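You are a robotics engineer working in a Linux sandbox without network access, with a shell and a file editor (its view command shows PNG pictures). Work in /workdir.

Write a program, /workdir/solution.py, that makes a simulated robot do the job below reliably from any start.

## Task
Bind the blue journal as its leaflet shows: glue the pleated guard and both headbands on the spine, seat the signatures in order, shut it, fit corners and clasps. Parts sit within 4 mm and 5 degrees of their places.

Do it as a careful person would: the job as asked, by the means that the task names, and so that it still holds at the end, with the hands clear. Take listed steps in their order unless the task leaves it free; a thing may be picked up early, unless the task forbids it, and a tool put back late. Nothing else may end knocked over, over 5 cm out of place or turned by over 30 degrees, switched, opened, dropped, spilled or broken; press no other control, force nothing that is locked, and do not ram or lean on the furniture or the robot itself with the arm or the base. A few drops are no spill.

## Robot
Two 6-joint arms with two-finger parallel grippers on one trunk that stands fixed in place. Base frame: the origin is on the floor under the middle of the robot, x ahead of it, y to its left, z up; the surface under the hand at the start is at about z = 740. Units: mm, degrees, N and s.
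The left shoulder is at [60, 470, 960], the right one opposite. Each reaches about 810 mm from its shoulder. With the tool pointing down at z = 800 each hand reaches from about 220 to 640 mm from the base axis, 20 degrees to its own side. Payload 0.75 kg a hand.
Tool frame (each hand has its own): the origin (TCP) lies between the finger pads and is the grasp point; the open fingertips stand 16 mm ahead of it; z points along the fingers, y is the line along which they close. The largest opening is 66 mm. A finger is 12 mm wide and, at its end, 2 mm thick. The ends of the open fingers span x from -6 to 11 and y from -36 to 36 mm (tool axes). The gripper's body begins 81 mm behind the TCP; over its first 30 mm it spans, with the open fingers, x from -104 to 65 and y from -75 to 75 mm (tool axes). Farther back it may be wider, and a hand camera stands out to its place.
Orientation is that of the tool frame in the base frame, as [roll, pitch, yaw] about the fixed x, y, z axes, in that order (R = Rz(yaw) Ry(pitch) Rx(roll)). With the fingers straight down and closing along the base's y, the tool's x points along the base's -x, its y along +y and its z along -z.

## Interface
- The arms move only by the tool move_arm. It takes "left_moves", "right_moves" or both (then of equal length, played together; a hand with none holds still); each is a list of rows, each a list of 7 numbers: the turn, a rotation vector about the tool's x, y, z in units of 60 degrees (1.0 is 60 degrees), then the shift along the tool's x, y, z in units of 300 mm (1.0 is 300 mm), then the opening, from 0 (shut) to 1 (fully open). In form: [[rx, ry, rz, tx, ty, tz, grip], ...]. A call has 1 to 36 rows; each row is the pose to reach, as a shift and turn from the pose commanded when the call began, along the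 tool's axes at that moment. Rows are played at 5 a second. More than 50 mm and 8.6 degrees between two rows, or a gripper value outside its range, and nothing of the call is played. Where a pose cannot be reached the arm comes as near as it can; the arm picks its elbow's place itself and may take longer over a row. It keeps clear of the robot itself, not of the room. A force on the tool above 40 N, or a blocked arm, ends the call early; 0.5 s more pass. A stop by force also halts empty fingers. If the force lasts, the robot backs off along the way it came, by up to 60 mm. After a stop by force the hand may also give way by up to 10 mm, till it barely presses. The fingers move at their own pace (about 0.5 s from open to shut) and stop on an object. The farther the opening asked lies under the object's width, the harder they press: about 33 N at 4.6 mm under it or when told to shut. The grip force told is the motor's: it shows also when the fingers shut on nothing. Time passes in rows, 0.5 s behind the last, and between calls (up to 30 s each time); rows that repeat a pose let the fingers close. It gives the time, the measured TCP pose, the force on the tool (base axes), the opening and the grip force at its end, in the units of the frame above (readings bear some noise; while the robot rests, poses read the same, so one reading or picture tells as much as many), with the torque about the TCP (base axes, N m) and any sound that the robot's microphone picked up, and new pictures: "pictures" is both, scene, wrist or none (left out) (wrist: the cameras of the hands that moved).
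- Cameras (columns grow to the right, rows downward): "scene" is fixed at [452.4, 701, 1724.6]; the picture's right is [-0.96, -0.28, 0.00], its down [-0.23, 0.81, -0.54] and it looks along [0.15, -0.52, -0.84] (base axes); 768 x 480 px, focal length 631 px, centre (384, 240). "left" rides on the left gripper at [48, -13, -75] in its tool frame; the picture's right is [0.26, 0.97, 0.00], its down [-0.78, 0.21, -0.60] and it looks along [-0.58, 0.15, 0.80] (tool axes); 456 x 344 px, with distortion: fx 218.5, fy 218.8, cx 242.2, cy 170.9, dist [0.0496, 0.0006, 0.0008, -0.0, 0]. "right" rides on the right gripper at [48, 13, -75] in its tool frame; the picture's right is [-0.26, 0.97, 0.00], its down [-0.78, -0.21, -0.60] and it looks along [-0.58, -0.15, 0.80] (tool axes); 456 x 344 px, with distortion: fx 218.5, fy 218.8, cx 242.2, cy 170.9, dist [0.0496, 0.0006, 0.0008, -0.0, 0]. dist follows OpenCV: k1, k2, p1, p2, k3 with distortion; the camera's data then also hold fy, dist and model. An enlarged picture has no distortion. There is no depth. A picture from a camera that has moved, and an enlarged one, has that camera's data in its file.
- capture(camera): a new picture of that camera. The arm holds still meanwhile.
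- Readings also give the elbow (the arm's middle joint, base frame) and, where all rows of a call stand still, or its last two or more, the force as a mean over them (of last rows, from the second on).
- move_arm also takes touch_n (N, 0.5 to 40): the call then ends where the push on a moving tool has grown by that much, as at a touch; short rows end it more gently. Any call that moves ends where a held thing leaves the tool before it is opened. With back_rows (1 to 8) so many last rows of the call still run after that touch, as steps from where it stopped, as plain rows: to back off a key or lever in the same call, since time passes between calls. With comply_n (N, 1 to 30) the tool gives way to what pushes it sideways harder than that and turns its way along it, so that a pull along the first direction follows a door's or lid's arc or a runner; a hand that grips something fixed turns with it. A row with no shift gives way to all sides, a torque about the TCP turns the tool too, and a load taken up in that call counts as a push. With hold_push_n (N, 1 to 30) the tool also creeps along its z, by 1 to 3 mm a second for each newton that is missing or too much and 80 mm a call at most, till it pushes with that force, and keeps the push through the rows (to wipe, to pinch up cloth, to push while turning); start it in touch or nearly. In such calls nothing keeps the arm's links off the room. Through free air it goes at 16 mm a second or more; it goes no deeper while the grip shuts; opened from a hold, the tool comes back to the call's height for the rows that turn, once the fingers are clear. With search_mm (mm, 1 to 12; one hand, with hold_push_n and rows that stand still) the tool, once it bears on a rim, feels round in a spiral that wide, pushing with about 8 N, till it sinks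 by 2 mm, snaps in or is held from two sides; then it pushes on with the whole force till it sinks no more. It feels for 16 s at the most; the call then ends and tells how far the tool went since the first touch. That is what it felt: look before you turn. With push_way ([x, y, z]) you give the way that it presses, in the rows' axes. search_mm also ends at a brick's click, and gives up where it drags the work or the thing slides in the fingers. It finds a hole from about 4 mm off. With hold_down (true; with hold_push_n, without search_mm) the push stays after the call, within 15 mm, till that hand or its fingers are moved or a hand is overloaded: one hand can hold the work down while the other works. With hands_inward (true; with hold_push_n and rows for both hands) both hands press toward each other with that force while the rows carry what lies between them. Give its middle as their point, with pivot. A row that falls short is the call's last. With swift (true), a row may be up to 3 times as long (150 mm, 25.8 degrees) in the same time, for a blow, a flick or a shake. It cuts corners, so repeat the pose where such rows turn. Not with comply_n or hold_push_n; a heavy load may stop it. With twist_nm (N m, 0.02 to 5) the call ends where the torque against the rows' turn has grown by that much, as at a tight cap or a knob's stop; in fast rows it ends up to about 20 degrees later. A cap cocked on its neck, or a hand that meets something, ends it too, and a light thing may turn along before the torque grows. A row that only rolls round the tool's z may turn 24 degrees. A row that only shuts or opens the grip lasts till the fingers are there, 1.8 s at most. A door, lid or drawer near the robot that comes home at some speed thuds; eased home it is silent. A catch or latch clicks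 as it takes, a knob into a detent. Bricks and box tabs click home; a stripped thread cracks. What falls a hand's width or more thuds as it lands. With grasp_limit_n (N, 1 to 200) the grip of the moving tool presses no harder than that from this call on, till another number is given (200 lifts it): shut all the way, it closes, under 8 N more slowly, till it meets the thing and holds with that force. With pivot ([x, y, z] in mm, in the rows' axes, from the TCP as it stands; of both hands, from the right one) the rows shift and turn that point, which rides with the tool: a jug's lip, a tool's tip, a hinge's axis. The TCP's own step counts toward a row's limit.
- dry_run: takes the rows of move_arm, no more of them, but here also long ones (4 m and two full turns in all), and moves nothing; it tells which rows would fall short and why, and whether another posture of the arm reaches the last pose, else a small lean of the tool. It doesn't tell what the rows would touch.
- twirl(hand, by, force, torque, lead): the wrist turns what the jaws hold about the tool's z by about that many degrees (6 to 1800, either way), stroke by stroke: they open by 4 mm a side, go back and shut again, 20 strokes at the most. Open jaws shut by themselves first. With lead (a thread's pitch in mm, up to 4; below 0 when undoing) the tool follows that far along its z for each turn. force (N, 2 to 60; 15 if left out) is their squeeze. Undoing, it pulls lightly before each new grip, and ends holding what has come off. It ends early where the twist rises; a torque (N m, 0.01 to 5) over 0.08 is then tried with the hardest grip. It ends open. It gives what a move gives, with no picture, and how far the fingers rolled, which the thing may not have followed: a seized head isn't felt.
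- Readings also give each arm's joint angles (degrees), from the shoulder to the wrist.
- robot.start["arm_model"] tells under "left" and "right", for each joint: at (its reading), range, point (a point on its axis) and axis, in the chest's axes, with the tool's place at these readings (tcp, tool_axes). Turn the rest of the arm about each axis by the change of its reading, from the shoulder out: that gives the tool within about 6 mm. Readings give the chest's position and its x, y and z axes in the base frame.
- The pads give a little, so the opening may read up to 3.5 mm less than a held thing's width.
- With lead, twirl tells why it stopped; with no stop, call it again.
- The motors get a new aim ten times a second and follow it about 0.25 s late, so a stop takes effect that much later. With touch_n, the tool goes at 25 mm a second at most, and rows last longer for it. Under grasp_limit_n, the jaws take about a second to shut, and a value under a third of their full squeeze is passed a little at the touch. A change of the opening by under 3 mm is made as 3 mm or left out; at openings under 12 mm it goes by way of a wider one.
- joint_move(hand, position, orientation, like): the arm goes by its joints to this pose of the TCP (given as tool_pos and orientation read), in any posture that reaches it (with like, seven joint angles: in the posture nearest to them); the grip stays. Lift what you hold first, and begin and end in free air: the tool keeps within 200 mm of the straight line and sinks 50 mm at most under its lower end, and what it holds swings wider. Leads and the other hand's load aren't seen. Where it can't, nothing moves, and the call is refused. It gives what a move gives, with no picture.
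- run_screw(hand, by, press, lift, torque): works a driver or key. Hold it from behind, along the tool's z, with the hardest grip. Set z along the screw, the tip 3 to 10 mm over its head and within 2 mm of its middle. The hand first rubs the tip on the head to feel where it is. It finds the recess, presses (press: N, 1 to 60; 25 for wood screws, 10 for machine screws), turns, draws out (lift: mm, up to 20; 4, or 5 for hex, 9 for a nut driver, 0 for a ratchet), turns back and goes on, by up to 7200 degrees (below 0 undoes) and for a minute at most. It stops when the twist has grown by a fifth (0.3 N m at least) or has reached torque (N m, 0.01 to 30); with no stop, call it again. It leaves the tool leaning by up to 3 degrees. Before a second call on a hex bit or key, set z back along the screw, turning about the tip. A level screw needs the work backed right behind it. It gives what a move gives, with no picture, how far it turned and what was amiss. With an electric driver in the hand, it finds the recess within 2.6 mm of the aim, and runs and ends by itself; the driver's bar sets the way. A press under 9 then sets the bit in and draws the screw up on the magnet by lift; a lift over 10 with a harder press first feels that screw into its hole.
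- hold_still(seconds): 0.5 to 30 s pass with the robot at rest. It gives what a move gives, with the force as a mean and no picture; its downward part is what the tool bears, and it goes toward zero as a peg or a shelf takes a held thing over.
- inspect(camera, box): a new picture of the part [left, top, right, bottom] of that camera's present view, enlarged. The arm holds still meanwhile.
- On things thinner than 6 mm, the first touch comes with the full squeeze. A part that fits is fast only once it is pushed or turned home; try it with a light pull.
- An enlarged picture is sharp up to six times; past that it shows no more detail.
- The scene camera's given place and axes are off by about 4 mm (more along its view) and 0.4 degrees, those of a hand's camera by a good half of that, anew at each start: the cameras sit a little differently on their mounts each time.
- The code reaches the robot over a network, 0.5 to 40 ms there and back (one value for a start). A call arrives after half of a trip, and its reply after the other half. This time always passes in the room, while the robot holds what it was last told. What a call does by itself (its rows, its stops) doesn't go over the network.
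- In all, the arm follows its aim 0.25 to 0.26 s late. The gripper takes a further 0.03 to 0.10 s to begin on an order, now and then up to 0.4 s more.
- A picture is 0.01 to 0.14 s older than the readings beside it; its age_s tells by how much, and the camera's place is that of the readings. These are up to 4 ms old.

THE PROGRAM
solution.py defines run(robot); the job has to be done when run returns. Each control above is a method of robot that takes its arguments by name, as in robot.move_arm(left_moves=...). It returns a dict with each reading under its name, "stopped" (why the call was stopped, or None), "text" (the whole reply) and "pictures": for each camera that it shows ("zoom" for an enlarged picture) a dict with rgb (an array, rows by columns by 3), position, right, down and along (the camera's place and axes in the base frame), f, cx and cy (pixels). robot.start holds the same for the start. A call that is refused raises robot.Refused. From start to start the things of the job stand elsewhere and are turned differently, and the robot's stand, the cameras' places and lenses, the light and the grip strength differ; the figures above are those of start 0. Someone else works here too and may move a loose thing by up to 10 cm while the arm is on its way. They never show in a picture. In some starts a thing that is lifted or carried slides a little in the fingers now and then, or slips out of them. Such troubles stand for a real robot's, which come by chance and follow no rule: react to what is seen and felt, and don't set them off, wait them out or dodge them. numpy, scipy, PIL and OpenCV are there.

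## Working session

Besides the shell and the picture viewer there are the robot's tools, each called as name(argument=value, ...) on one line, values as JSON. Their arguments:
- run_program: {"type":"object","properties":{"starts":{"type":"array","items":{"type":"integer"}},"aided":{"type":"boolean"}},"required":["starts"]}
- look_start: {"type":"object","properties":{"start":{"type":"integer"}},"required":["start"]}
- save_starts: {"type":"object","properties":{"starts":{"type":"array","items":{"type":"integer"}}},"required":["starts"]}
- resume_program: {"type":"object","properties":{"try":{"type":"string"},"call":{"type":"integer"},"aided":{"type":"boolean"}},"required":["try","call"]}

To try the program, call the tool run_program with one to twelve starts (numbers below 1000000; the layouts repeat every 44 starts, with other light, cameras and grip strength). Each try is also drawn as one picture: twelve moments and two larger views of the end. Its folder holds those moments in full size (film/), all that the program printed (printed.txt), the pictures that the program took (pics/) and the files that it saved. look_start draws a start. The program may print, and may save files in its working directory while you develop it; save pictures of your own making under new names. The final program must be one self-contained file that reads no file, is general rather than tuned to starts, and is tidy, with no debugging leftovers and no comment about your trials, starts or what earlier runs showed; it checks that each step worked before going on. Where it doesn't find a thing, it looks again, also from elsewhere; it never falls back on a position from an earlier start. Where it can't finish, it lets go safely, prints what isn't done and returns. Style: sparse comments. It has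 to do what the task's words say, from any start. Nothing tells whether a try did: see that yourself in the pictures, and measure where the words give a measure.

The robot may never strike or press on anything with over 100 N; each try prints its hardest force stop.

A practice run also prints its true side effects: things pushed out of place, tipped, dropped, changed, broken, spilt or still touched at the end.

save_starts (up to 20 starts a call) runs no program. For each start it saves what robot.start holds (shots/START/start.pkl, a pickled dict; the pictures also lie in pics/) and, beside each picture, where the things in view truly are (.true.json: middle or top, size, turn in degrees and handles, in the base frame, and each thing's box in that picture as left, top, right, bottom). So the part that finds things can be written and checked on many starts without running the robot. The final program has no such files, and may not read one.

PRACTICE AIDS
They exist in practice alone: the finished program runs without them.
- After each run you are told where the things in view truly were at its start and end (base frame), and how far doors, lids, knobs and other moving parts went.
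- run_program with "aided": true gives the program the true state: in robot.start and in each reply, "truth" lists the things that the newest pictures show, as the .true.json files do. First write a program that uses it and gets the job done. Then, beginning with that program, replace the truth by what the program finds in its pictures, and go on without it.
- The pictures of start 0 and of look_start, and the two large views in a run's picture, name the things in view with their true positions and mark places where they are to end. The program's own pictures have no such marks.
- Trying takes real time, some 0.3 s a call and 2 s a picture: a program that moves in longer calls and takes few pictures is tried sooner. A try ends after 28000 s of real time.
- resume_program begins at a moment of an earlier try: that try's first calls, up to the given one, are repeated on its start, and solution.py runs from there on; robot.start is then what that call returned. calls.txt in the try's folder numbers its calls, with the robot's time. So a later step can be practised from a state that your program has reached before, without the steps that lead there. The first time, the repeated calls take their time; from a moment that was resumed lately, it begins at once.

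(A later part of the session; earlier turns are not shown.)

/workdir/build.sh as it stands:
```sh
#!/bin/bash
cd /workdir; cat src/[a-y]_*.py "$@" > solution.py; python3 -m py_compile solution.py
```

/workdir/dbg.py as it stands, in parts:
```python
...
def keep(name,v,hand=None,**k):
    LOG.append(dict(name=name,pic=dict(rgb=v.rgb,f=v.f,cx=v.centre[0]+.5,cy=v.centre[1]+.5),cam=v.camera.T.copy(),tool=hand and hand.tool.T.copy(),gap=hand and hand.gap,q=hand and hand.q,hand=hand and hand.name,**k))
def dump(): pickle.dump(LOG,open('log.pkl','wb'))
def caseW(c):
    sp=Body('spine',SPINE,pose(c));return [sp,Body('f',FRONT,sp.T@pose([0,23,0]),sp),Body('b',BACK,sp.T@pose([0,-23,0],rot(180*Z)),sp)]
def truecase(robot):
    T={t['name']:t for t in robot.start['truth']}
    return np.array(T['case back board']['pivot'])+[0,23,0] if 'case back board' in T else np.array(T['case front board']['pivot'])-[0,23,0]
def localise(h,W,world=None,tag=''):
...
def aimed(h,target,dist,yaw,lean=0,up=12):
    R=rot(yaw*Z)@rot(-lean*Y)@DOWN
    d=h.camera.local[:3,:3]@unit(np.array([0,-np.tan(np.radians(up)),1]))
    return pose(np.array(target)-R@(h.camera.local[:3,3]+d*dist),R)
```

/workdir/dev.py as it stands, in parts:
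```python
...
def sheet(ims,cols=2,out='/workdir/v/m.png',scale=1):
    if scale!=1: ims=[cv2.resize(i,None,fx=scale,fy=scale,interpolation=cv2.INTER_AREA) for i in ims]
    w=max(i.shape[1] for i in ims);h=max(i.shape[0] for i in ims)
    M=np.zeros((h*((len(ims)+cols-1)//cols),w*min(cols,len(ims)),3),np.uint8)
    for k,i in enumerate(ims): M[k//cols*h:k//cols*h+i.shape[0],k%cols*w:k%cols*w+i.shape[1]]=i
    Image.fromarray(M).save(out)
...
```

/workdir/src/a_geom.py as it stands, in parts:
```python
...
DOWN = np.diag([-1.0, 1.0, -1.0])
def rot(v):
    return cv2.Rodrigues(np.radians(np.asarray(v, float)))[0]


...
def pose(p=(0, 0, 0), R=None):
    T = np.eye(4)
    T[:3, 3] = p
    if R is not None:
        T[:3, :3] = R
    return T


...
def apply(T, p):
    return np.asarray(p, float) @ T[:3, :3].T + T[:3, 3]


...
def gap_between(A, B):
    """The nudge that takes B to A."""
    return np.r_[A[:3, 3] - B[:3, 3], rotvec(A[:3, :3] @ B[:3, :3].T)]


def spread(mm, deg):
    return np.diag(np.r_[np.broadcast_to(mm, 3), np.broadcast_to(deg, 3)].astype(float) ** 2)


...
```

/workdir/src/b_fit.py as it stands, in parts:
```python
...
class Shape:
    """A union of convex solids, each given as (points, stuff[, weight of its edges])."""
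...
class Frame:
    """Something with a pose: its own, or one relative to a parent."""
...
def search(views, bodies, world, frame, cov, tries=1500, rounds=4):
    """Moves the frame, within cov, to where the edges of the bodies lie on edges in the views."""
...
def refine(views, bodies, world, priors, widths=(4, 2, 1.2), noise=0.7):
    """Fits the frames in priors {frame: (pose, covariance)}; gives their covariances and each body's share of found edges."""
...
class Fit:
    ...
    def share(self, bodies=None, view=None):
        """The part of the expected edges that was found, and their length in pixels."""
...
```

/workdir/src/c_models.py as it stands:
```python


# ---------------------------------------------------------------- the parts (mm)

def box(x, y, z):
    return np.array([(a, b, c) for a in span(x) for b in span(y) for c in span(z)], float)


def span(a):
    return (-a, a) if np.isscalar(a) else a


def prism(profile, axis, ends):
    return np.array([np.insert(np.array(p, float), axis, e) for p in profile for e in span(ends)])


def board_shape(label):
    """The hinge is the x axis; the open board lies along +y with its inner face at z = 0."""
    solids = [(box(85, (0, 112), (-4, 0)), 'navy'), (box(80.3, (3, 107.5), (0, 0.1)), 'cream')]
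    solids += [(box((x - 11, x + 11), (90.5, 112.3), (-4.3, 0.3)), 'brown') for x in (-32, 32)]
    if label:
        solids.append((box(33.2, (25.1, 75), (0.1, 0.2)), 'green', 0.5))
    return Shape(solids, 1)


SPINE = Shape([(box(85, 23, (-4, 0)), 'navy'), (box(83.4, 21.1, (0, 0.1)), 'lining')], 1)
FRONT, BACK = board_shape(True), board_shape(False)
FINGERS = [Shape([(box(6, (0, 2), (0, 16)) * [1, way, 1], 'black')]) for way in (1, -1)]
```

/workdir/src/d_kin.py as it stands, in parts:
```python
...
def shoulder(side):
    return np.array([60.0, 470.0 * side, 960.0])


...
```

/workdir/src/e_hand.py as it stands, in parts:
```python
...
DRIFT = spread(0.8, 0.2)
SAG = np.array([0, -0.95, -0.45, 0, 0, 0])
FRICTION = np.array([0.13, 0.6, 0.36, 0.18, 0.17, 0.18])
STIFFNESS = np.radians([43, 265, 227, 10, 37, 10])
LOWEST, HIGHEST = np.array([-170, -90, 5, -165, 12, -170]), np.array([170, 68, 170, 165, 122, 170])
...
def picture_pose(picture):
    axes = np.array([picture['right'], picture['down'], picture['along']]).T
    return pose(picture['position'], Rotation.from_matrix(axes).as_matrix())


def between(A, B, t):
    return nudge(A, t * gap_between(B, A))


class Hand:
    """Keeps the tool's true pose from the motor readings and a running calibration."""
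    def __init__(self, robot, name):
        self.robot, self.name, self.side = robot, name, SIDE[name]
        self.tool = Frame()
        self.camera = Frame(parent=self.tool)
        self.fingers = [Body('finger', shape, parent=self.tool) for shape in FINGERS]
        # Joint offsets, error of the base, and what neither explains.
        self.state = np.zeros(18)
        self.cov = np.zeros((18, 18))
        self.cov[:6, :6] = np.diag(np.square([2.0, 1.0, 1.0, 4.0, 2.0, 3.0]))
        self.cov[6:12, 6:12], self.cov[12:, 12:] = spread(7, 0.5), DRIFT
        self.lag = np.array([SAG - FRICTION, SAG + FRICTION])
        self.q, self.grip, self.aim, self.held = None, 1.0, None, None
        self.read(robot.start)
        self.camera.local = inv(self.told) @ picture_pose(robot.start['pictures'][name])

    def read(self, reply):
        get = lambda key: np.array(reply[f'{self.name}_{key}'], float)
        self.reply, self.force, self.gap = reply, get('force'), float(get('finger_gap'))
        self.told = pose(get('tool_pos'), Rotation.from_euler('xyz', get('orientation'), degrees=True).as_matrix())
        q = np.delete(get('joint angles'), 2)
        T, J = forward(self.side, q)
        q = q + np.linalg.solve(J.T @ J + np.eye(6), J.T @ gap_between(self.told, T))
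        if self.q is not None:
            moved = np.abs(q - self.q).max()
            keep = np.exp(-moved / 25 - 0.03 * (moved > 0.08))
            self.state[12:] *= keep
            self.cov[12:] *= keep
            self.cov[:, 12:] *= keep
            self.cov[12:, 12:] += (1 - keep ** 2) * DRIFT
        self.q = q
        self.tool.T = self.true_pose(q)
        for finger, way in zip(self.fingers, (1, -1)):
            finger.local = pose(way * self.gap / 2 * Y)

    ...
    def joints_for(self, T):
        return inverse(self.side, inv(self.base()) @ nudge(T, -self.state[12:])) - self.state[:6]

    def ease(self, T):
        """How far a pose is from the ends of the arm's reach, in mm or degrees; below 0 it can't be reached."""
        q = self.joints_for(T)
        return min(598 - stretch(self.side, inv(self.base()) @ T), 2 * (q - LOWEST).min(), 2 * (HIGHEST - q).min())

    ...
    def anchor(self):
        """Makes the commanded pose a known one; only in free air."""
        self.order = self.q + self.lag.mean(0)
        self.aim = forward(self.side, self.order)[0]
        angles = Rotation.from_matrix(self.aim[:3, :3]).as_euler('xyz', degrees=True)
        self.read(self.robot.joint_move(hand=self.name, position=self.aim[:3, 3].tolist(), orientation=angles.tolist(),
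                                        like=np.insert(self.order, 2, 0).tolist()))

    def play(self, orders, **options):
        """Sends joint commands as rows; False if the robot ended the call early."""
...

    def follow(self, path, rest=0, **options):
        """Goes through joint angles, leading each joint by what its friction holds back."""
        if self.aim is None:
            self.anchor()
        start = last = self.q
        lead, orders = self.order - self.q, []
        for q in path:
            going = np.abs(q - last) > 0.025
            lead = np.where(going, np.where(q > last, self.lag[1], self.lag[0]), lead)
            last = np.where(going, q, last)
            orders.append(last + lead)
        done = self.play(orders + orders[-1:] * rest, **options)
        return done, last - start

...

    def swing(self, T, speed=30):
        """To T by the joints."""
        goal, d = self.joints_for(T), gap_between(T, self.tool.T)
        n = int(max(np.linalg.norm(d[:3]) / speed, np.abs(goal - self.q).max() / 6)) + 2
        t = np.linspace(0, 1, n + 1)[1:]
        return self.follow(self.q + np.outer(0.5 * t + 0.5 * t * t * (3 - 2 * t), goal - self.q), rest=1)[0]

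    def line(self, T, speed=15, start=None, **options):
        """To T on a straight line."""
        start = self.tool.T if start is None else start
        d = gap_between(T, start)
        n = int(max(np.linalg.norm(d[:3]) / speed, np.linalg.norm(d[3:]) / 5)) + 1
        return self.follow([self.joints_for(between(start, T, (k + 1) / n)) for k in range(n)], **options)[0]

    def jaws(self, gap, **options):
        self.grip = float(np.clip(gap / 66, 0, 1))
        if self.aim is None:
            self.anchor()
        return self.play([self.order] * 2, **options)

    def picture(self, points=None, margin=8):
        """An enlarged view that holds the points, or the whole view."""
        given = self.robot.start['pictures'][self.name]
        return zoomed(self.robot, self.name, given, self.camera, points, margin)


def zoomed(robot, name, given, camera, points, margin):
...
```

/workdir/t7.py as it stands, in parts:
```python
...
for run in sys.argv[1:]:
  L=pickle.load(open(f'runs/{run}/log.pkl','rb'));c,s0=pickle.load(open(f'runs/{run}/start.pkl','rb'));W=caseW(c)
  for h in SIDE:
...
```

View /workdir/v/m.png

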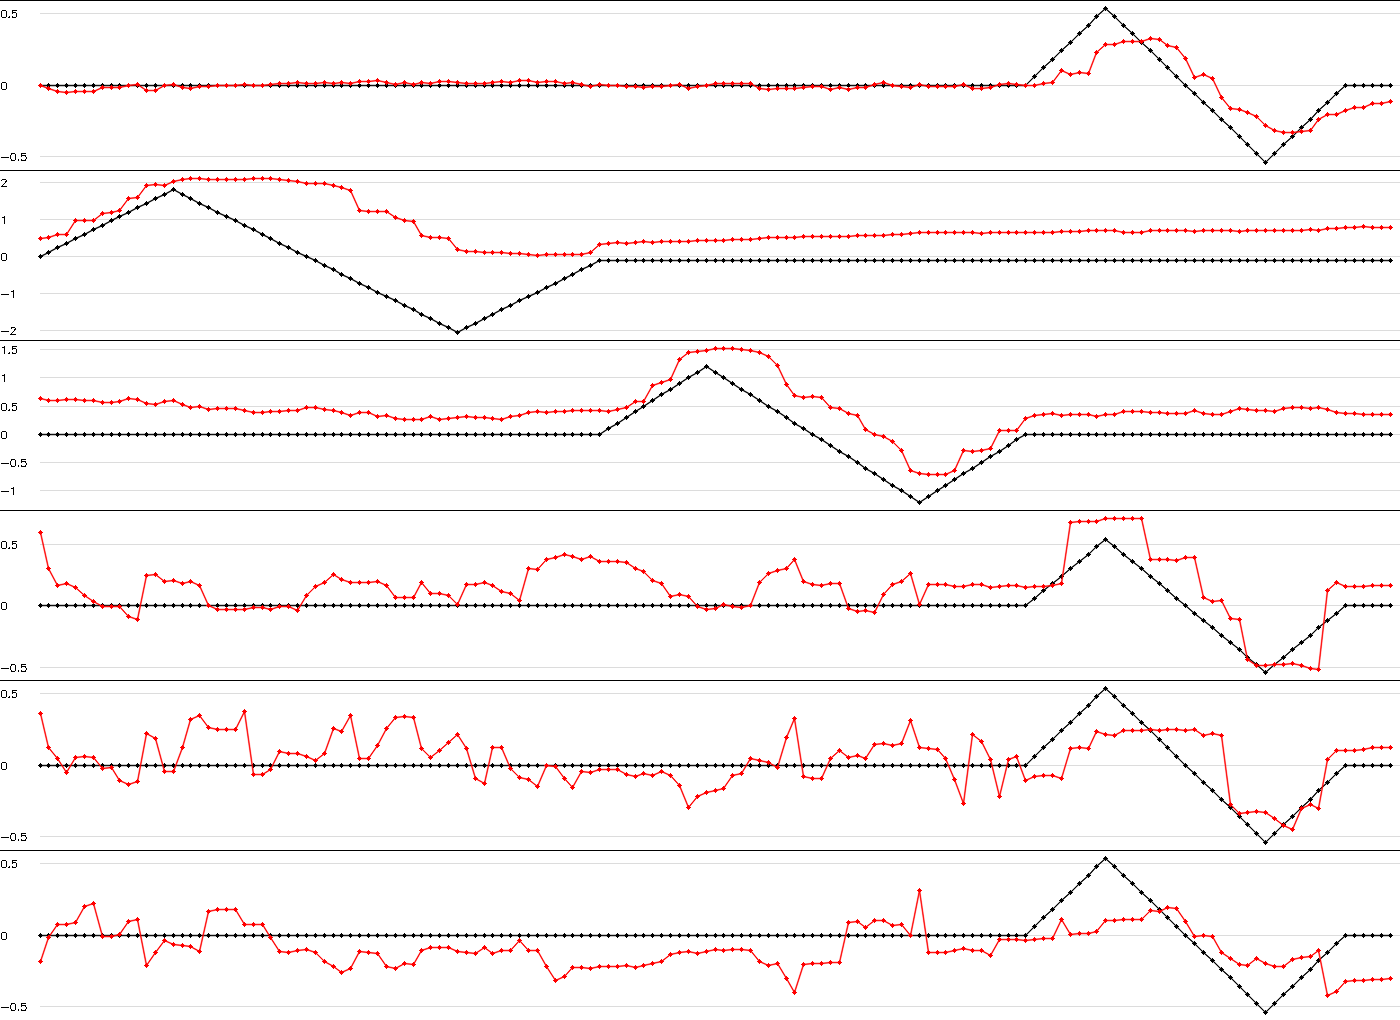

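```bash
cd /workdir && python3 - <<'E'
s=open('src/c_models.py').read()
s=s[:s.index('FINGERS =')]+'''BLADE = np.array([(8.7, -0.1, 16), (-1, -0.1, 16), (8.7, 2.15, 16), (-1, 2.15, 16), (18, 4.5, -30), (18, 22.3, -30),
                  (-26.6, 7.05, -55), (-26.6, 22, -55)])
HEEL = np.array([(x, y, z) for x, z in ((16, -30), (27.5, -46), (27.5, -53), (20, -59), (20, -81), (-24, -81), (-24, -52))
                 for y in (1.6 - z / 10, 26)])
FINGERS = [Shape([(BLADE * [1, way, 1], 'black'), (HEEL * [1, way, 1], 'black', 0)]) for way in (1, -1)]
'''
open('src/c_models.py','w').write(s)
s=open('src/e_hand.py').read()
s=s.replace("SAG = np.array([0, -0.95, -0.45, 0, 0, 0])\nFRICTION = np.array([0.13, 0.6, 0.36, 0.18, 0.17, 0.18])","SAG = np.array([0, -1.25, -0.45, 0, 0, 0])\nFRICTION = np.array([0.18, 0.85, 0.15, 0.08, 0.08, 0.2])")
s=s.replace("    def picture(self, points=None",'''    def find_mount(self):
        """Finds how the camera sits on the hand from the outline of the fingers."""
        prior = self.camera.T, spread(2.5, 0.25)
        views = [self.picture()] + [self.picture(apply(f.T, box(14, 14, (0, 16)))) for f in self.fingers]
        search(views[:1], self.fingers, self.fingers, self.camera, prior[1])
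        return refine(views, self.fingers, self.fingers, {self.camera: prior}).share()[0]

    def picture(self, points=None''')
open('src/e_hand.py','w').write(s)
E
cat > e.py <<'E'
def run(robot):
    h=Hand(robot,'left');r=Hand(robot,'right')
    for a in(h,r):
        M=a.camera.local.copy();print('mount',a.find_mount(),gap_between(a.camera.local,M))
    c=truecase(robot);W=caseW(c);world=W+h.fingers
    for yaw,dist in((0,260),(-30,200),(25,170)):
        h.swing(aimed(h,c+[0,30,0],dist,yaw,10));localise(h,W,world)
    R=rot(-25*Y)@DOWN;P=c+[0,0,45];rng=np.random.default_rng(0)
    h.jaws(0);h.swing(pose(P+20*Z,R))
    for speed in(20,6,2.6):
        E=[];Q=[]
        for k in range(8):
            T=pose(P+np.r_[rng.normal(size=2),0],R);U=pose(15*Z)@T
            h.follow([h.joints_for(U)],rest=1);h.line(T,speed,start=U,rest=1);E.append(gap_between(h.tool.T,T));Q.append(h.order-h.q)
        print('speed',speed,np.mean(E,0),np.std(E,0),'\n   ',np.mean(Q,0),np.std(Q,0))
    localise(h,W,world)
    tip=lambda:apply(h.tool.T,[8.7,0,16])
    low=lambda:apply(h.tool.T,box((-1,8.7),2,16)[1::2])[:,2].min()
    P=c+[0,50,25];h.swing(pose(P,R));print('f',h.force,low())
    for k in range(14):
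        ok=h.line(pose(P-(k+1)*2*Z,R),start=pose(P-k*2*Z,R),rest=1);print(k,ok,round(low(),2),h.force,h.order-h.q)
    h.swing(pose(P,R));print('f',h.force,low())
    ok=h.line(pose(P-25*Z,R),3,touch_n=3);print(ok,low(),h.force,h.reply['text'][:300])
    h.swing(pose(P+20*Z,R))
    R=rot(-10*Y)@DOWN;P=c+[-96,60,14];h.swing(pose(P+30*Z,R));h.line(pose(P,R));localise(h,W,world)
    P=c+[-96,115,10];h.swing(pose(P+30*Z,R));h.line(pose(P,R))
    for k in range(10):
        ok=h.line(pose(P+(k+1)*2.5*X,R),start=pose(P+k*2.5*X,R),rest=1);print(k,ok,h.tool.p-c,h.force,h.order-h.q)
        if not ok: break
    h.swing(pose(P+60*Z,R));dump()
E
./build.sh dbg.py e.py
```

```text
(no output)
```

run_program(starts=[0], aided=true)

```text
start 0: the program ran to its end; ended at 103 s after 98 calls; force stops 0; side effects: none; picture: runs/009_start0/film.png
truly, at the start (base frame, mm): pleated guard middle [556.0, -114.0, 757.0], turned -103.0 degrees; striped headband middle [451.0, -246.0, 756.0], turned 173.0 degrees; striped headband middle [504.0, -296.0, 756.0], turned 102.0 degrees; red tabbed signature middle [492.0, 339.0, 800.0], turned -90.0 degrees; yellow tabbed signature middle [492.0, 263.0, 800.0], turned -90.0 degrees; green tabbed signature middle [492.0, 415.0, 800.0], turned -90.0 degrees; blue tabbed signature middle [492.0, 301.0, 800.0], turned -90.0 degrees; purple tabbed signature middle [492.0, 377.0, 800.0], turned -90.0 degrees; brass corner middle [441.0, -220.0, 776.0], turned -90.0 degrees; brass corner middle [373.0, -220.0, 776.0], turned 90.0 degrees; brass corner middle [441.0, -280.0, 776.0], turned -90.0 degrees; brass corner middle [373.0, -280.0, 776.0], turned 90.0 degrees; brass clasp middle [407.0, -135.0, 760.0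], turned -86.0 degrees; brass clasp middle [357.0, -135.0, 760.0], turned -95.0 degrees; case back board middle [502.0, -14.0, 772.0], turned to -0.0 degrees (shut 90.0, open 0.0); blue journal case middle [502.0, 65.0, 772.0], turned -90.0 degrees
truly, at the end (base frame, mm): pleated guard middle [556.0, -114.0, 757.0], turned -103.0 degrees; striped headband middle [451.0, -246.0, 756.0], turned 173.0 degrees; striped headband middle [504.0, -296.0, 756.0], turned 102.0 degrees; red tabbed signature middle [492.0, 339.0, 800.0], turned -90.0 degrees; yellow tabbed signature middle [492.0, 263.0, 800.0], turned -90.0 degrees; green tabbed signature middle [492.0, 415.0, 800.0], turned -90.0 degrees; blue tabbed signature middle [492.0, 301.0, 800.0], turned -90.0 degrees; purple tabbed signature middle [492.0, 377.0, 800.0], turned -90.0 degrees; brass corner middle [442.0, -220.0, 776.0], turned -90.0 degrees; brass corner middle [373.0, -220.0, 776.0], turned 90.0 degrees; brass corner middle [442.0, -280.0, 776.0], turned -90.0 degrees; brass corner middle [373.0, -280.0, 776.0], turned 90.0 degrees; brass clasp middle [407.0, -135.0, 760.0], turned -86.0 degrees; brass clasp middle [357.0, -135.0, 760.0], turned -95.0 degrees; case front board middle [518.0, 137.0, 772.0], turned to -0.0 degrees (shut 90.0, open 0.0); binding board middle [482.0, 65.0, 767.0], turned -90.0 degrees
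truly, parts that move: case back board turns from 90 (shut) to 0 (open) degrees: -0 at the start, -0 to -0 on the way, -0 at the end; case front board turns from 90 (shut) to 0 (open) degrees: -0 at the start, -0 to 0.1 on the way, -0 at the end
speed 2.6 [ 0.56 -0.48  1.29 -0.2  -0.02  0.23] [0.22 0.4  0.54 0.15 0.1  0.08] 
    [-0.11 -0.39 -0.06 -0.19 -0.22  0.08] [0.14 0.11 0.19 0.06 0.23 0.1 ]
loc  left 0.92 [ 0.36  0.13  0.19 -0.02 -0.11 -0.  ]
f [ 6.2 -6.7 -3.3] 781.3667459909788
0 True 779.71 [-0.2 -1.4  1.2] [ 0.24 -0.47 -0.01 -0.14 -0.07  0.05]
1 True 776.78 [-1.2  2.7  1.5] [ 0.25 -0.52 -0.02 -0.45 -0.24  0.59]
2 True 775.39 [-1.5  2.5  1.2] [ 0.22 -0.44  0.01 -0.61 -0.52  0.74]
3 True 774.39 [-3.6  4.4  4.9] [ 0.23 -0.36  0.08 -0.68 -0.71  0.72]
4 True 774.49 [-1.2  0.5  4.4] [ 0.21 -0.18  0.08 -0.5  -0.39  0.77]
5 True 774.38 [-2.   1.5  6.9] [ 0.21  0.03  0.04 -0.48 -0.39  0.76]
6 True 774.16 [-2.1  0.9  8.7] [ 0.2   0.18  0.06 -0.32 -0.33  0.69]
7 True 774.03 [-4.9  3.4 12. ] [ 0.16  0.37  0.09 -0.25 -0.52  0.74]
8 True 774.06 [-5.9  3.5 13.5] [-0.29  0.53  0.07  0.22 -0.35  0.26]
9 True 774.06 [-6.   4.2 14.5] [-0.29  0.74  0.1   0.27 -0.55  0.42]
10 True 773.97 [-7.4  6.  17.1] [-0.27  0.95  0.09  0.14 -0.64  0.58]
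11 True 773.85 [-9.2  8.5 19.6] [-0.26  1.17  0.06 -0.02 -0.78  0.64]
12 True 773.83 [-10.2   8.2  20.4] [-0.27  1.34  0.11  0.04 -0.86  0.49]
13 True 773.71 [-8.9  7.7 22. ] [-0.27  1.45  0.23  0.25 -0.86  0.46]
f [ 5.6 -7.  -3.8] 783.3948312699705
False 774.5944071712188 [-0.7  0.8  0.2] clock: 85.5
left_tool_pos: [501.3, 98.0, 797.1]
left_orientation: [176.0, 29.4, 172.5]
left_force: [-0.7, 0.8, 0.2]
left_moment: [-0.14, -0.11, -0.08]
left_finger_gap: 0.0
left_gripper_force: 25.3
left_joint angles: [47.4, 44.7, 0.0, 77.7, -33.4, 41.9, 63.1]
left_elbow: [231.0, 283.0, 1130.9]
right_
loc  left 0.89 [-2.43  1.61 -1.13  0.09 -0.12  0.08]
0 True [-95.8  116.84   9.35] [-1.2 -0.6  2.3] [-0.13 -0.6   0.07 -0.65 -1.47  0.58]
1 True [-92.95 118.1    9.  ] [-3.9  4.2  1.1] [ 0.04 -0.55 -0.42 -0.67 -1.28  0.75]
2 True [-91.05 116.21   9.04] [-4.7  4.3  1.5] [ 0.04 -0.59 -0.35 -0.67 -1.17  0.55]
3 True [-88.4  116.86   8.87] [-4.8  2.9  1.1] [-0.08 -0.54 -0.48 -0.71 -1.03  0.76]
4 True [-86.55 116.42   8.73] [-4.1  4.1  1.9] [-0.15 -0.53 -0.53 -0.81 -0.98  0.86]
5 True [-83.22 116.97   8.46] [-5.4  5.2  2.7] [-0.04 -0.6  -0.47 -0.76 -0.98  0.86]
6 True [-80.78 116.95   8.38] [-5.1  5.1  1.2] [-0.04 -0.58 -0.52 -0.76 -0.88  0.86]
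7 True [-78.37 117.17   9.2 ] [-4.2  4.   2. ] [-0.01 -0.45 -0.57 -0.81 -0.97  0.96]
8 True [-76.03 117.16   8.71] [-5.1  3.3  2. ] [-0.05 -0.63 -0.31 -0.81 -1.35  0.87]
9 True [-73.   116.64   8.73] [-5.3  4.3  2.9] [-0.07 -0.73 -0.13 -0.73 -1.42  0.64]
```

```bash
cd /workdir && head -8 runs/009_start0/printed.txt; ls runs/009_start0 runs/009_start0/film
```

```text
mount 0.9029705687173258 [-3.74  1.38  0.05 -0.    0.17 -0.21]
mount 0.9021735064008536 [ 0.72  2.19 -0.04  0.12 -0.2   0.13]
loc  left 0.91 [-1.63  6.01  0.51 -4.03  5.29  3.26]
loc  left 0.91 [ 0.4  -0.2   0.14 -0.01  0.02  0.01]
loc  left 0.91 [ 0.32  0.12 -0.03 -0.07 -0.1  -0.03]
speed 20 [-0.18 -0.43  0.94 -0.22  0.06  0.16] [0.63 0.48 1.17 0.15 0.11 0.12] 
    [ 0.05 -0.3  -0.32 -0.26 -0.09  0.11] [0.21 0.19 0.29 0.13 0.16 0.24]
speed 6 [ 0.42 -0.5   0.91 -0.24  0.02  0.21] [0.24 0.41 0.59 0.14 0.1  0.12] 
runs/009_start0:
calls.txt
film
film.png
log.pkl
pics
printed.txt
solution.py

runs/009_start0/film:
00_0s.png
01_12s.png
02_18s.png
03_29s.png
04_40s.png
05_51s.png
06_57s.png
07_69s.png
08_80s.png
09_91s.png
10_96s.png
11_103s.png
```

View /workdir/runs/009_start0/film.png

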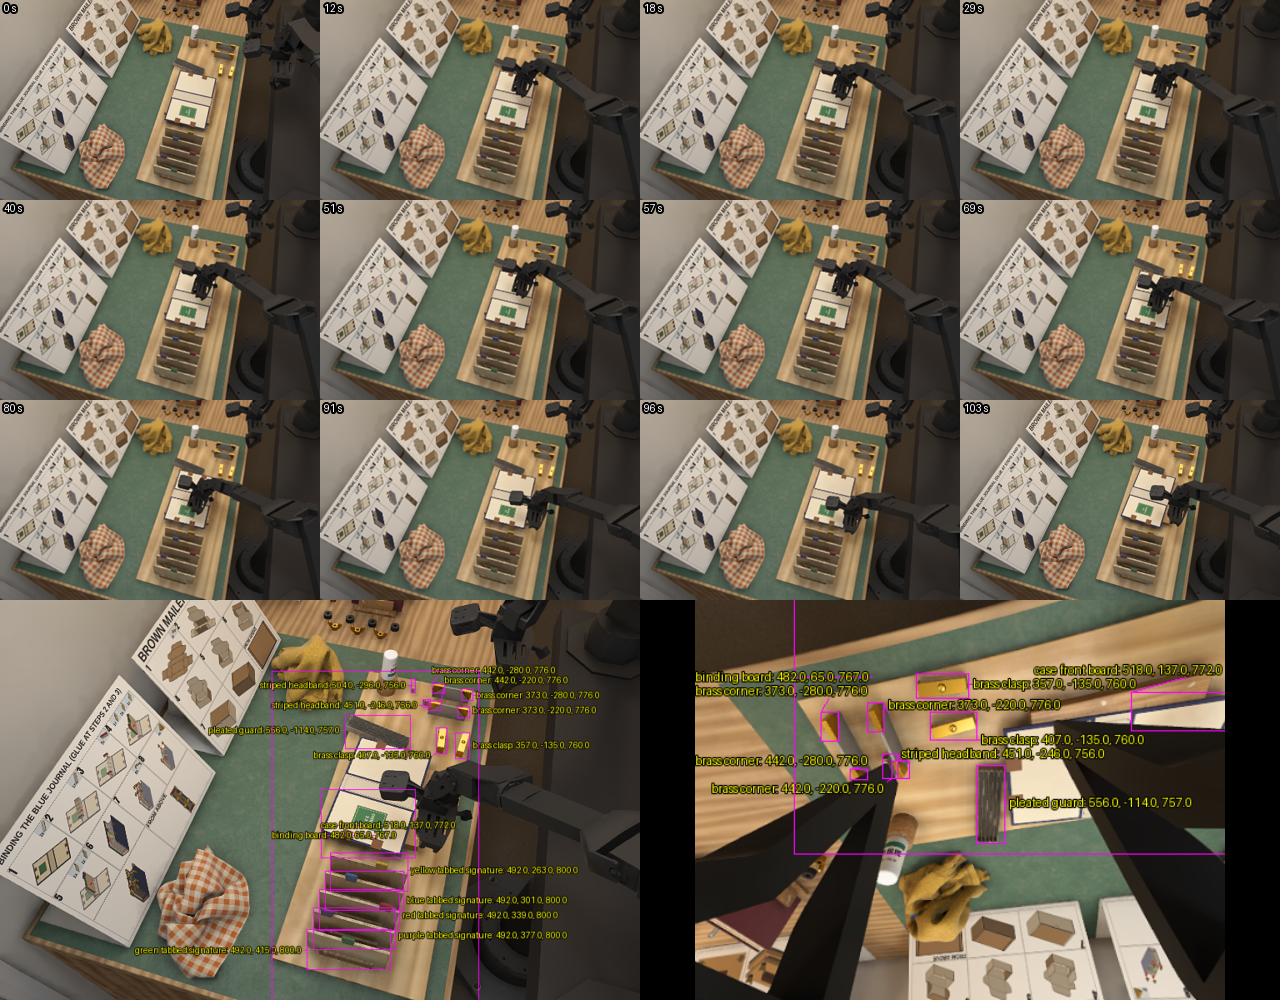

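```bash
cd /workdir
python3 - <<'E'
import json,glob
for i in range(12):
    T={}
    for f in glob.glob(f'shots/{i}/pics/*.true.json'):
        for t in json.load(open(f))['things']: T[(t['name'],tuple(t['centre']))]=t
    s=[t for t in T.values() if 'yellow' in t['name']][0]['centre'];c=(s[0]+10,s[1]-198)
    print(i,c,*[(t['name'].split()[-1][:5],t['centre'][0]-c[0],t['centre'][1]-c[1],t['centre'][2],t['yaw'],t['tilt']) for t in T.values() if t['name'].split()[-1] in('guard','headband','clasp','bottle')])
E
```

```text
0 (502.0, 65.0) ('guard', 54.0, -179.0, 757.0, -103.0, 0) ('headb', -51.0, -311.0, 756.0, 173.0, 0) ('headb', 2.0, -361.0, 756.0, 102.0, 0) ('clasp', -95.0, -200.0, 760.0, -86.0, 0) ('clasp', -145.0, -200.0, 760.0, -95.0, 0)
1 (502.0, 65.0) ('guard', 25.0, -185.0, 757.0, -88.0, 0) ('headb', -30.0, -401.0, 753.0, 83.0, 17) ('headb', 9.0, -400.0, 753.0, -99.0, 18) ('clasp', -95.0, -200.0, 760.0, -86.0, 0) ('clasp', -145.0, -200.0, 760.0, -95.0, 0)
2 (502.0, 15.0) ('guard', -166.0, -76.0, 757.0, -177.0, 21) ('headb', 128.0, -297.0, 754.0, 166.0, 22) ('headb', 8.0, -249.0, 756.0, 59.0, 0) ('clasp', -95.0, -200.0, 760.0, -86.0, 0) ('clasp', -145.0, -200.0, 760.0, -95.0, 0)
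3 (552.0, 15.0) ('guard', 39.0, -179.0, 757.0, 102.0, 0) ('headb', -27.0, -378.0, 756.0, -160.0, 0) ('headb', 19.0, -260.0, 756.0, -46.0, 0) ('clasp', -95.0, -200.0, 760.0, -86.0, 0) ('clasp', -145.0, -200.0, 760.0, -95.0, 0)
4 (502.0, 115.0) ('guard', 25.0, -185.0, 757.0, -88.0, 0) ('headb', -3.0, -300.0, 756.0, 135.0, 0) ('headb', 32.0, -256.0, 756.0, -148.0, 0) ('clasp', -95.0, -200.0, 760.0, -86.0, 0) ('clasp', -157.0, -218.0, 756.0, -27.0, 8)
5 (452.0, 115.0) ('guard', -158.0, 63.0, 757.0, -1.0, 0) ('headb', -7.0, -340.0, 756.0, 7.0, 0) ('headb', 119.0, -308.0, 756.0, 67.0, 0) ('clasp', -95.0, -200.0, 760.0, -86.0, 0) ('clasp', -145.0, -200.0, 760.0, -95.0, 0)
6 (452.0, 65.0) ('guard', 25.0, -185.0, 757.0, -88.0, 0) ('headb', 96.0, -278.0, 756.0, 36.0, 0) ('headb', 144.0, -295.0, 748.0, 102.0, 0) ('clasp', -95.0, -200.0, 760.0, -86.0, 0) ('clasp', -145.0, -200.0, 760.0, -95.0, 0)
7 (502.0, 65.0) ('guard', 25.0, -185.0, 757.0, -88.0, 0) ('headb', 73.0, -376.0, 756.0, 160.0, 0) ('headb', 28.0, -270.0, 756.0, -174.0, 0) ('clasp', -95.0, -200.0, 760.0, -86.0, 0) ('clasp', -145.0, -200.0, 760.0, -95.0, 0)
8 (452.0, 115.0) ('guard', 25.0, -185.0, 757.0, -88.0, 0) ('headb', -21.0, -385.0, 756.0, -143.0, 0) ('headb', 116.0, -310.0, 756.0, -4.0, 0) ('clasp', -95.0, -200.0, 760.0, -86.0, 0) ('clasp', -145.0, -200.0, 760.0, -95.0, 0)
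9 (452.0, 115.0) ('guard', 25.0, -185.0, 757.0, -88.0, 0) ('headb', 142.0, -263.0, 744.0, -126.0, 90) ('headb', 7.0, -319.0, 756.0, 90.0, 0) ('clasp', -95.0, -200.0, 760.0, -86.0, 0) ('clasp', -145.0, -200.0, 760.0, -95.0, 0)
10 (452.0, 115.0) ('guard', 25.0, -185.0, 757.0, -88.0, 0) ('headb', -1.0, -274.0, 756.0, -160.0, 0) ('headb', 134.0, -305.0, 753.0, 25.0, 17) ('clasp', -95.0, -200.0, 760.0, -86.0, 0) ('clasp', -145.0, -200.0, 760.0, -95.0, 0)
11 (552.0, 115.0) ('guard', 25.0, -185.0, 757.0, -88.0, 0) ('headb', 141.0, -311.0, 744.0, 122.0, 90) ('headb', 12.0, -329.0, 756.0, 137.0, 0) ('clasp', -95.0, -200.0, 760.0, -86.0, 0) ('clasp', -145.0, -200.0, 760.0, -95.0, 0)
```

```bash
cd /workdir && python3 - <<'E'
s=open('src/e_hand.py').read()
a=s.index("    def follow(self");b=s.index("    def swing(self")
s=s[:a]+'''    def follow(self, path, rest=0, trim=0, **options):
        """Goes through joint angles, leading each joint by what its friction holds back."""
        if self.aim is None:
            self.anchor()
        last, lead, orders = self.q, self.order - self.q - self.trim, []
        self.trim = self.trim + trim
        for q in path:
            going = np.abs(q - last) > SLACK
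            lead = np.where(going, SAG + np.sign(q - last) * FRICTION, lead)
            last = np.where(going, q, last)
            orders.append(last + lead + self.trim)
        return self.play(orders + orders[-1:] * rest, **options)

    def creep(self, T, start=None, step=4.0, watch=None):
        """To T on a straight line in short steps, each correcting the last; watch may end it by returning True."""
        start = self.tool.T if start is None else start
        d = gap_between(T, start)
        n = int(max(np.linalg.norm(d[:3]) / step, np.linalg.norm(d[3:]) / 3) - 1e-6) + 1
        miss = 0
        for k in range(n):
            goal = self.joints_for(between(start, T, (k + 1) / n))
            if not self.follow([goal], trim=miss):
                return False
            miss = 0.5 * np.clip(goal - self.q, -0.5, 0.5)
            if watch and watch(between(start, T, (k + 1) / n)):
                return False
        return True

'''+s[b:]
s=s.replace("        self.lag = np.array([SAG - FRICTION, SAG + FRICTION])\n","        self.trim = np.zeros(6)\n")
s=s.replace("self.q + self.lag.mean(0)","self.q + SAG")
s=s.replace("STIFFNESS =","SLACK = np.array([0.03, 0.1, 0.05, 0.05, 0.05, 0.05])\nSTIFFNESS =")
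s=s.replace("goal - self.q), rest=1)[0]","goal - self.q), rest=1, trim=-self.trim)")
s=s.replace("for k in range(n)], **options)[0]","for k in range(n)], **options)")
s=s.replace("self.reply, self.force, self.gap = reply, get('force'), float(get('finger_gap'))","self.reply, self.force, self.gap = reply, get('force'), float(get('finger_gap'))\n        self.moment, self.squeeze = get('moment'), float(get('gripper_force'))")
open('src/e_hand.py','w').write(s)
E
cat >> dbg.py <<'E'
def lean(L,yaw=0): return rot(yaw*Z)@rot(-L*Y)@DOWN
def low(h): return min(apply(f.T,BLADE[:4]*[1,s,1])[:,2].min() for f,s in zip(h.fingers,(1,-1)))
def radial(h,p):
    d=np.array(p)-shoulder(h.side);return np.degrees(np.arctan2(d[1],d[0]))
def go(h,T,speed=30):
    if h.ease(T)<0: print('!! ease',h.name,round(h.ease(T),1),T[:3,3])
    if not h.swing(T,speed): print('!! swing stopped',h.reply['stopped'],h.reply['text'][-200:])
def park(h): go(h,pose([300,h.side*330,1000],lean(0,-h.side*20)))
def setup(robot,which=('left','right')):
    c=truecase(robot);W=caseW(c);H={n:Hand(robot,n) for n in('left','right')}
    for h in H.values():
        h.find_mount();park(h)
    for n in which:
        h=H[n];t=c+[0,h.side*50,0];y=radial(h,t)
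        for yaw,dist in((y*.5,300),(y,220),(y*.2,250)):
            for L in range(10,70,5):
                T=aimed(h,t,dist,yaw,L)
                if h.ease(T)>10: break
            go(h,T);localise(h,W,W+h.fingers)
        park(h)
    return c,W,H['left'],H['right']
def truth(robot,name=None):
    T=robot.capture(camera='scene')['truth']
    return [t for t in T if name is None or name in t['name']]
def snap(robot,name,p,r=60,cam='scene',h=None):
    if h: v=h.picture(np.array(p)+box(r,r,r/2))
    else:
        g=robot.start['pictures']['scene'];v=zoomed(robot,'scene',g,Frame(picture_pose(g)),np.array(p)+box(r,r,r/2),4)
    keep(name,v,h);return v
E
cat > show.py <<'E'
import sys,pickle,glob,re
exec(open('/workdir/dev.py').read())
d=sys.argv[1] if '/' in sys.argv[1] else sorted(glob.glob(f'/workdir/runs/*_start{sys.argv[1]}'))[-1]
L=[l for l in pickle.load(open(d+'/log.pkl','rb')) if re.search(sys.argv[2],l['name'])]
a=sys.argv[4].split(':') if len(sys.argv)>4 else ['','']
L=L[slice(*[int(x) if x else None for x in a])]
ims=[]
for l in L:
    im=l.get('shown',l['pic']['rgb']);im=cv2.resize(im,(456,int(456*im.shape[0]/im.shape[1])),interpolation=cv2.INTER_AREA);cv2.putText(im,l['name'],(3,14),0,.5,(0,0,0),3);cv2.putText(im,l['name'],(3,14),0,.5,(255,255,0),1);ims.append(im)
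sheet(ims,int(sys.argv[3]) if len(sys.argv)>3 else 3);print(d,len(ims))
E
cat > e.py <<'E'
def run(robot):
  try:
    c,W,h,r=setup(robot)
    # descent test + is the board fixed?
    h.jaws(0);R=lean(15);P=c+[-125,60,0]
    for k in range(3):
        go(h,pose(P+40*Z+[k,-k,0],R))
        h.creep(pose(P+[k,-k,3],R),pose(P+40*Z+[k,-k,0],R),watch=lambda T:print(gap_between(h.tool.T,T)) if k else None)
    P=P+[15,0,3];h.creep(pose(P,R))
    for k in range(9):
        ok=h.line(pose(P+(k+1)*4*X,R),start=pose(P+k*4*X,R),rest=1);print(k,ok,h.tool.p-c,h.force,h.moment,h.order-h.q)
        if not ok or h.force[0]<-25: break
    h.line(pose(P-15*X,R));go(h,pose(P-15*X+80*Z,R));park(h)
    print([(t['name'],t['centre']) for t in truth(robot)])
    B=c+[65,-335,39]
    for k,(yaw,L,d) in enumerate(((20,55,170),(-25,60,200),(55,50,190))):
        go(r,aimed(r,B,d,yaw,L));snap(robot,f'bottle{k}',B+[0,0,0],65,h=r)
  finally: dump()
E
./build.sh dbg.py e.py
```

```text
(no output)
```

run_program(starts=[0], aided=true)

```text
start 0: the program ran to its end; ended at 95 s after 84 calls; force stops 0; side effects: none; picture: runs/010_start0/film.png
truly, at the start (base frame, mm): pleated guard middle [556.0, -114.0, 757.0], turned -103.0 degrees; striped headband middle [451.0, -246.0, 756.0], turned 173.0 degrees; striped headband middle [504.0, -296.0, 756.0], turned 102.0 degrees; red tabbed signature middle [492.0, 339.0, 800.0], turned -90.0 degrees; yellow tabbed signature middle [492.0, 263.0, 800.0], turned -90.0 degrees; green tabbed signature middle [492.0, 415.0, 800.0], turned -90.0 degrees; blue tabbed signature middle [492.0, 301.0, 800.0], turned -90.0 degrees; purple tabbed signature middle [492.0, 377.0, 800.0], turned -90.0 degrees; brass corner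 middle [441.0, -220.0, 776.0], turned -90.0 degrees; brass corner middle [373.0, -220.0, 776.0], turned 90.0 degrees; brass corner middle [441.0, -280.0, 776.0], turned -90.0 degrees; brass corner middle [373.0, -280.0, 776.0], turned 90.0 degrees; brass clasp middle [407.0, -135.0, 760.0], turned -86.0 degrees; brass clasp middle [357.0, -135.0, 760.0], turned -95.0 degrees; case back board middle [502.0, -14.0, 772.0], turned to -0.0 degrees (shut 90.0, open 0.0); blue journal case middle [502.0, 65.0, 772.0], turned -90.0 degrees
truly, at the end (base frame, mm): pleated guard middle [491.0, -185.0, 757.0], turned -108.0 degrees; striped headband middle [419.0, -360.0, 756.0], turned 86.0 degrees; red tabbed signature middle [472.0, 269.0, 800.0], turned -96.0 degrees; yellow tabbed signature middle [465.0, 196.0, 800.0], turned -96.0 degrees; green tabbed signature middle [479.0, 344.0, 800.0], turned -96.0 degrees; blue tabbed signature middle [468.0, 234.0, 800.0], turned -96.0 degrees; purple tabbed signature middle [476.0, 310.0, 800.0], turned -96.0 degrees; brass corner middle [374.0, -281.0, 776.0], turned -97.0 degrees; brass corner middle [298.0, -273.0, 776.0], turned 84.0 degrees; brass corner middle [361.0, -339.0, 776.0], turned -96.0 degrees; brass corner middle [292.0, -333.0, 776.0], turned 84.0 degrees; brass clasp middle [341.0, -192.0, 760.0], turned -92.0 degrees; brass clasp middle [291.0, -187.0, 760.0], turned -101.0 degrees; wing nut middle [627.0, -470.0, 751.0], turned -10.0 degrees; black collar middle [595.0, -515.0, 746.0], turned -90.0 degrees; wing nut middle [692.0, -470.0, 751.0], turned 7.0 degrees
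truly, parts that move: case back board turns from 90 (shut) to 0 (open) degrees: -0 at the start, -0 to -0 on the way, -0 at the end; case front board turns from 90 (shut) to 0 (open) degrees: -0 at the start, -0 to -0 on the way, -0 at the end
.74 -0.38  0.78 -0.1  -0.21 -0.32]
[-1.13  0.03 -0.63 -0.02  0.08  0.24]
[-0.53  0.65 -0.83  0.17 -0.   -0.06]
[ 0.84  0.51  0.65 -0.19 -0.03  0.05]
[ 0.51  0.44  1.58 -0.16 -0.21  0.22]
[-1.28 -0.02 -0.49  0.24  0.26 -0.17]
[ 0.74 -1.56  1.09 -0.37 -0.24  0.31]
[ 0.61 -0.77  0.97  0.05  0.02 -0.36]
[ 0.77 -1.11  1.14 -0.2   0.06 -0.08]
[ 0.3  -0.05  0.21 -0.11 -0.22  0.3 ]
[-0.22 -0.37  0.49 -0.2  -0.22 -0.16]
[-1.4   1.05 -0.73  0.15  0.22  0.16]
[-1.22  2.58 -1.98  0.41  0.45  0.32]
[-0.81  1.49 -1.44  0.25  0.33  0.11]
0 True [-105.73   60.12    3.08] [-3.   2.6  2.1] [0.13 0.09 0.11] [-0.08 -0.34 -0.58 -0.4  -0.17  0.23]
1 True [-102.78   59.21    2.59] [-5.4  4.6  0.3] [-0.12 -0.11 -0.06] [-0.23 -0.35 -0.67 -0.6  -0.15  0.44]
2 True [-102.67   58.14    1.19] [-6.2  5.   2.3] [0.1  0.17 0.08] [-0.71 -0.32 -1.08 -0.53 -0.22 -0.08]
3 True [-102.79   55.31    0.75] [-8.8  5.   1.9] [-0.02 -0.01 -0.03] [-1.19 -0.38 -0.99 -0.46 -0.1  -0.15]
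4 True [-102.55   52.67    0.62] [-11.3   4.2   3.1] [-0.07 -0.02 -0.06] [-1.64 -0.32 -1.09 -0.93 -0.29 -0.04]
5 True [-102.17   50.85    0.64] [-14.5   6.5   5.2] [-0.02  0.08  0.1 ] [-2.08 -0.31 -1.07 -1.11 -0.7  -0.2 ]
6 True [-95.64  52.77   0.66] [-11.5   5.7   4.8] [0.15 0.15 0.1 ] [-1.79 -0.22 -1.31 -0.63 -0.31 -0.31]
7 True [-95.73  49.13   0.41] [-13.7   6.    3.8] [-0.04  0.01 -0.06] [-2.36 -0.16 -1.47 -0.75 -0.12 -0.29]
8 True [-94.91  46.36   0.73] [-15.    6.7   3.4] [-0.07 -0.05 -0.02] [-2.78 -0.22 -1.21 -1.06 -0.46  0.02]
[('pleated guard', [561.0, -115.0, 757.0]), ('striped headband', [454.0, -246.0, 756.0]), ('striped headband', [506.0, -297.0, 756.0]), ('red tabbed signature', [502.0, 338.0, 800.0]), ('yellow tabbed signature', [501.0, 262.0, 800.0]), ('green tabbed signature', [503.0, 414.0, 800.0]), ('blue tabbed signature', [502.0, 300.0, 800.0]), ('purple tabbed signature', [503.0, 376.0, 800.0]), ('brass corner', [445.0, -220.0, 776.0]), ('brass corner', [376.0, -219.0, 776.0]), ('brass corner', [444.0, -280.0, 776.0]), ('brass corner', [375.0, -279.0, 776.0]), ('brass clasp', [412.0, -134.0, 760.0]), ('brass clasp', [362.0, -134.0, 760.0]), ('nozzle glue bottle', [570.0, -271.0, 813.0]), ('case front board', [510.0, 143.0, 772.0])]
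!! ease right -18.7 [ 493.15 -292.79  841.35]
!! swing stopped None lder); short by 7.0 mm and 2.0 degrees)
right joints allow a turn about the tool's z of: [0.0, -350.0]
chest position: [0.0, 0.1, 959.9]
chest axes: [[1.0, 0.0, 0.0], [0.0, 1.0, 0.0], [0.0, 0.0, 1.0]]
```

```bash
cd /workdir && head -24 runs/010_start0/printed.txt; tail -12 runs/010_start0/calls.txt; python3 - <<'E'
exec(open('dev.py').read())
L=pickle.load(open('runs/010_start0/log.pkl','rb'))
fs=sorted(glob.glob('runs/010_start0/film/*.png'));print(fs[-4:])
sheet([np.array(Image.open(f).convert('RGB')) for f in fs[-3:]]+[cv2.resize(l['pic']['rgb'],None,fx=1.35,fy=1.35) for l in L[-3:]],3,scale=.8)
E
```

```text
loc  left 0.9 [-2.52  4.99  1.14 -4.37  4.99  3.47]
loc  left 0.9 [ 0.14 -0.04 -0.15  0.01  0.02  0.05]
loc  left 0.89 [ 0.32 -0.11  0.26  0.04  0.    0.03]
loc  right 0.87 [-0.92  0.8   0.98  0.49 -0.38  2.89]
loc  right 0.9 [-0.22  0.36  0.13  0.02 -0.15 -0.03]
loc  right 0.87 [ 0.91  0.79  0.5  -0.11  0.53  0.05]
[-0.74  0.    1.18 -0.05  0.16 -0.15]
[-0.49  0.39  0.09  0.2   0.21  0.01]
[ 1.35 -1.95  1.79 -0.4  -0.28  0.19]
[ 0.41 -1.23  1.16 -0.03 -0.02 -0.12]
[ 0.42 -0.58  0.62 -0.08  0.06  0.18]
[ 0.96  0.46 -0.    0.01 -0.22  0.25]
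[ 0.74 -0.38  0.78 -0.1  -0.21 -0.32]
[-1.13  0.03 -0.63 -0.02  0.08  0.24]
[-0.53  0.65 -0.83  0.17 -0.   -0.06]
[ 0.84  0.51  0.65 -0.19 -0.03  0.05]
[ 0.51  0.44  1.58 -0.16 -0.21  0.22]
[-1.28 -0.02 -0.49  0.24  0.26 -0.17]
[ 0.74 -1.56  1.09 -0.37 -0.24  0.31]
[ 0.61 -0.77  0.97  0.05  0.02 -0.36]
[ 0.77 -1.11  1.14 -0.2   0.06 -0.08]
[ 0.3  -0.05  0.21 -0.11 -0.22  0.3 ]
[-0.22 -0.37  0.49 -0.2  -0.22 -0.16]
[-1.4   1.05 -0.73  0.15  0.22  0.16]
73 70.8 s move_arm
74 73.5 s move_arm
75 73.5 s capture
76 77.3 s move_arm
77 80.6 s move_arm
78 80.6 s inspect
79 84.7 s move_arm
80 84.7 s inspect
81 88.2 s move_arm
82 91.8 s move_arm
83 95.3 s move_arm
84 95.3 s inspect
['runs/010_start0/film/08_74s.png', 'runs/010_start0/film/09_81s.png', 'runs/010_start0/film/10_88s.png', 'runs/010_start0/film/11_95s.png']
```

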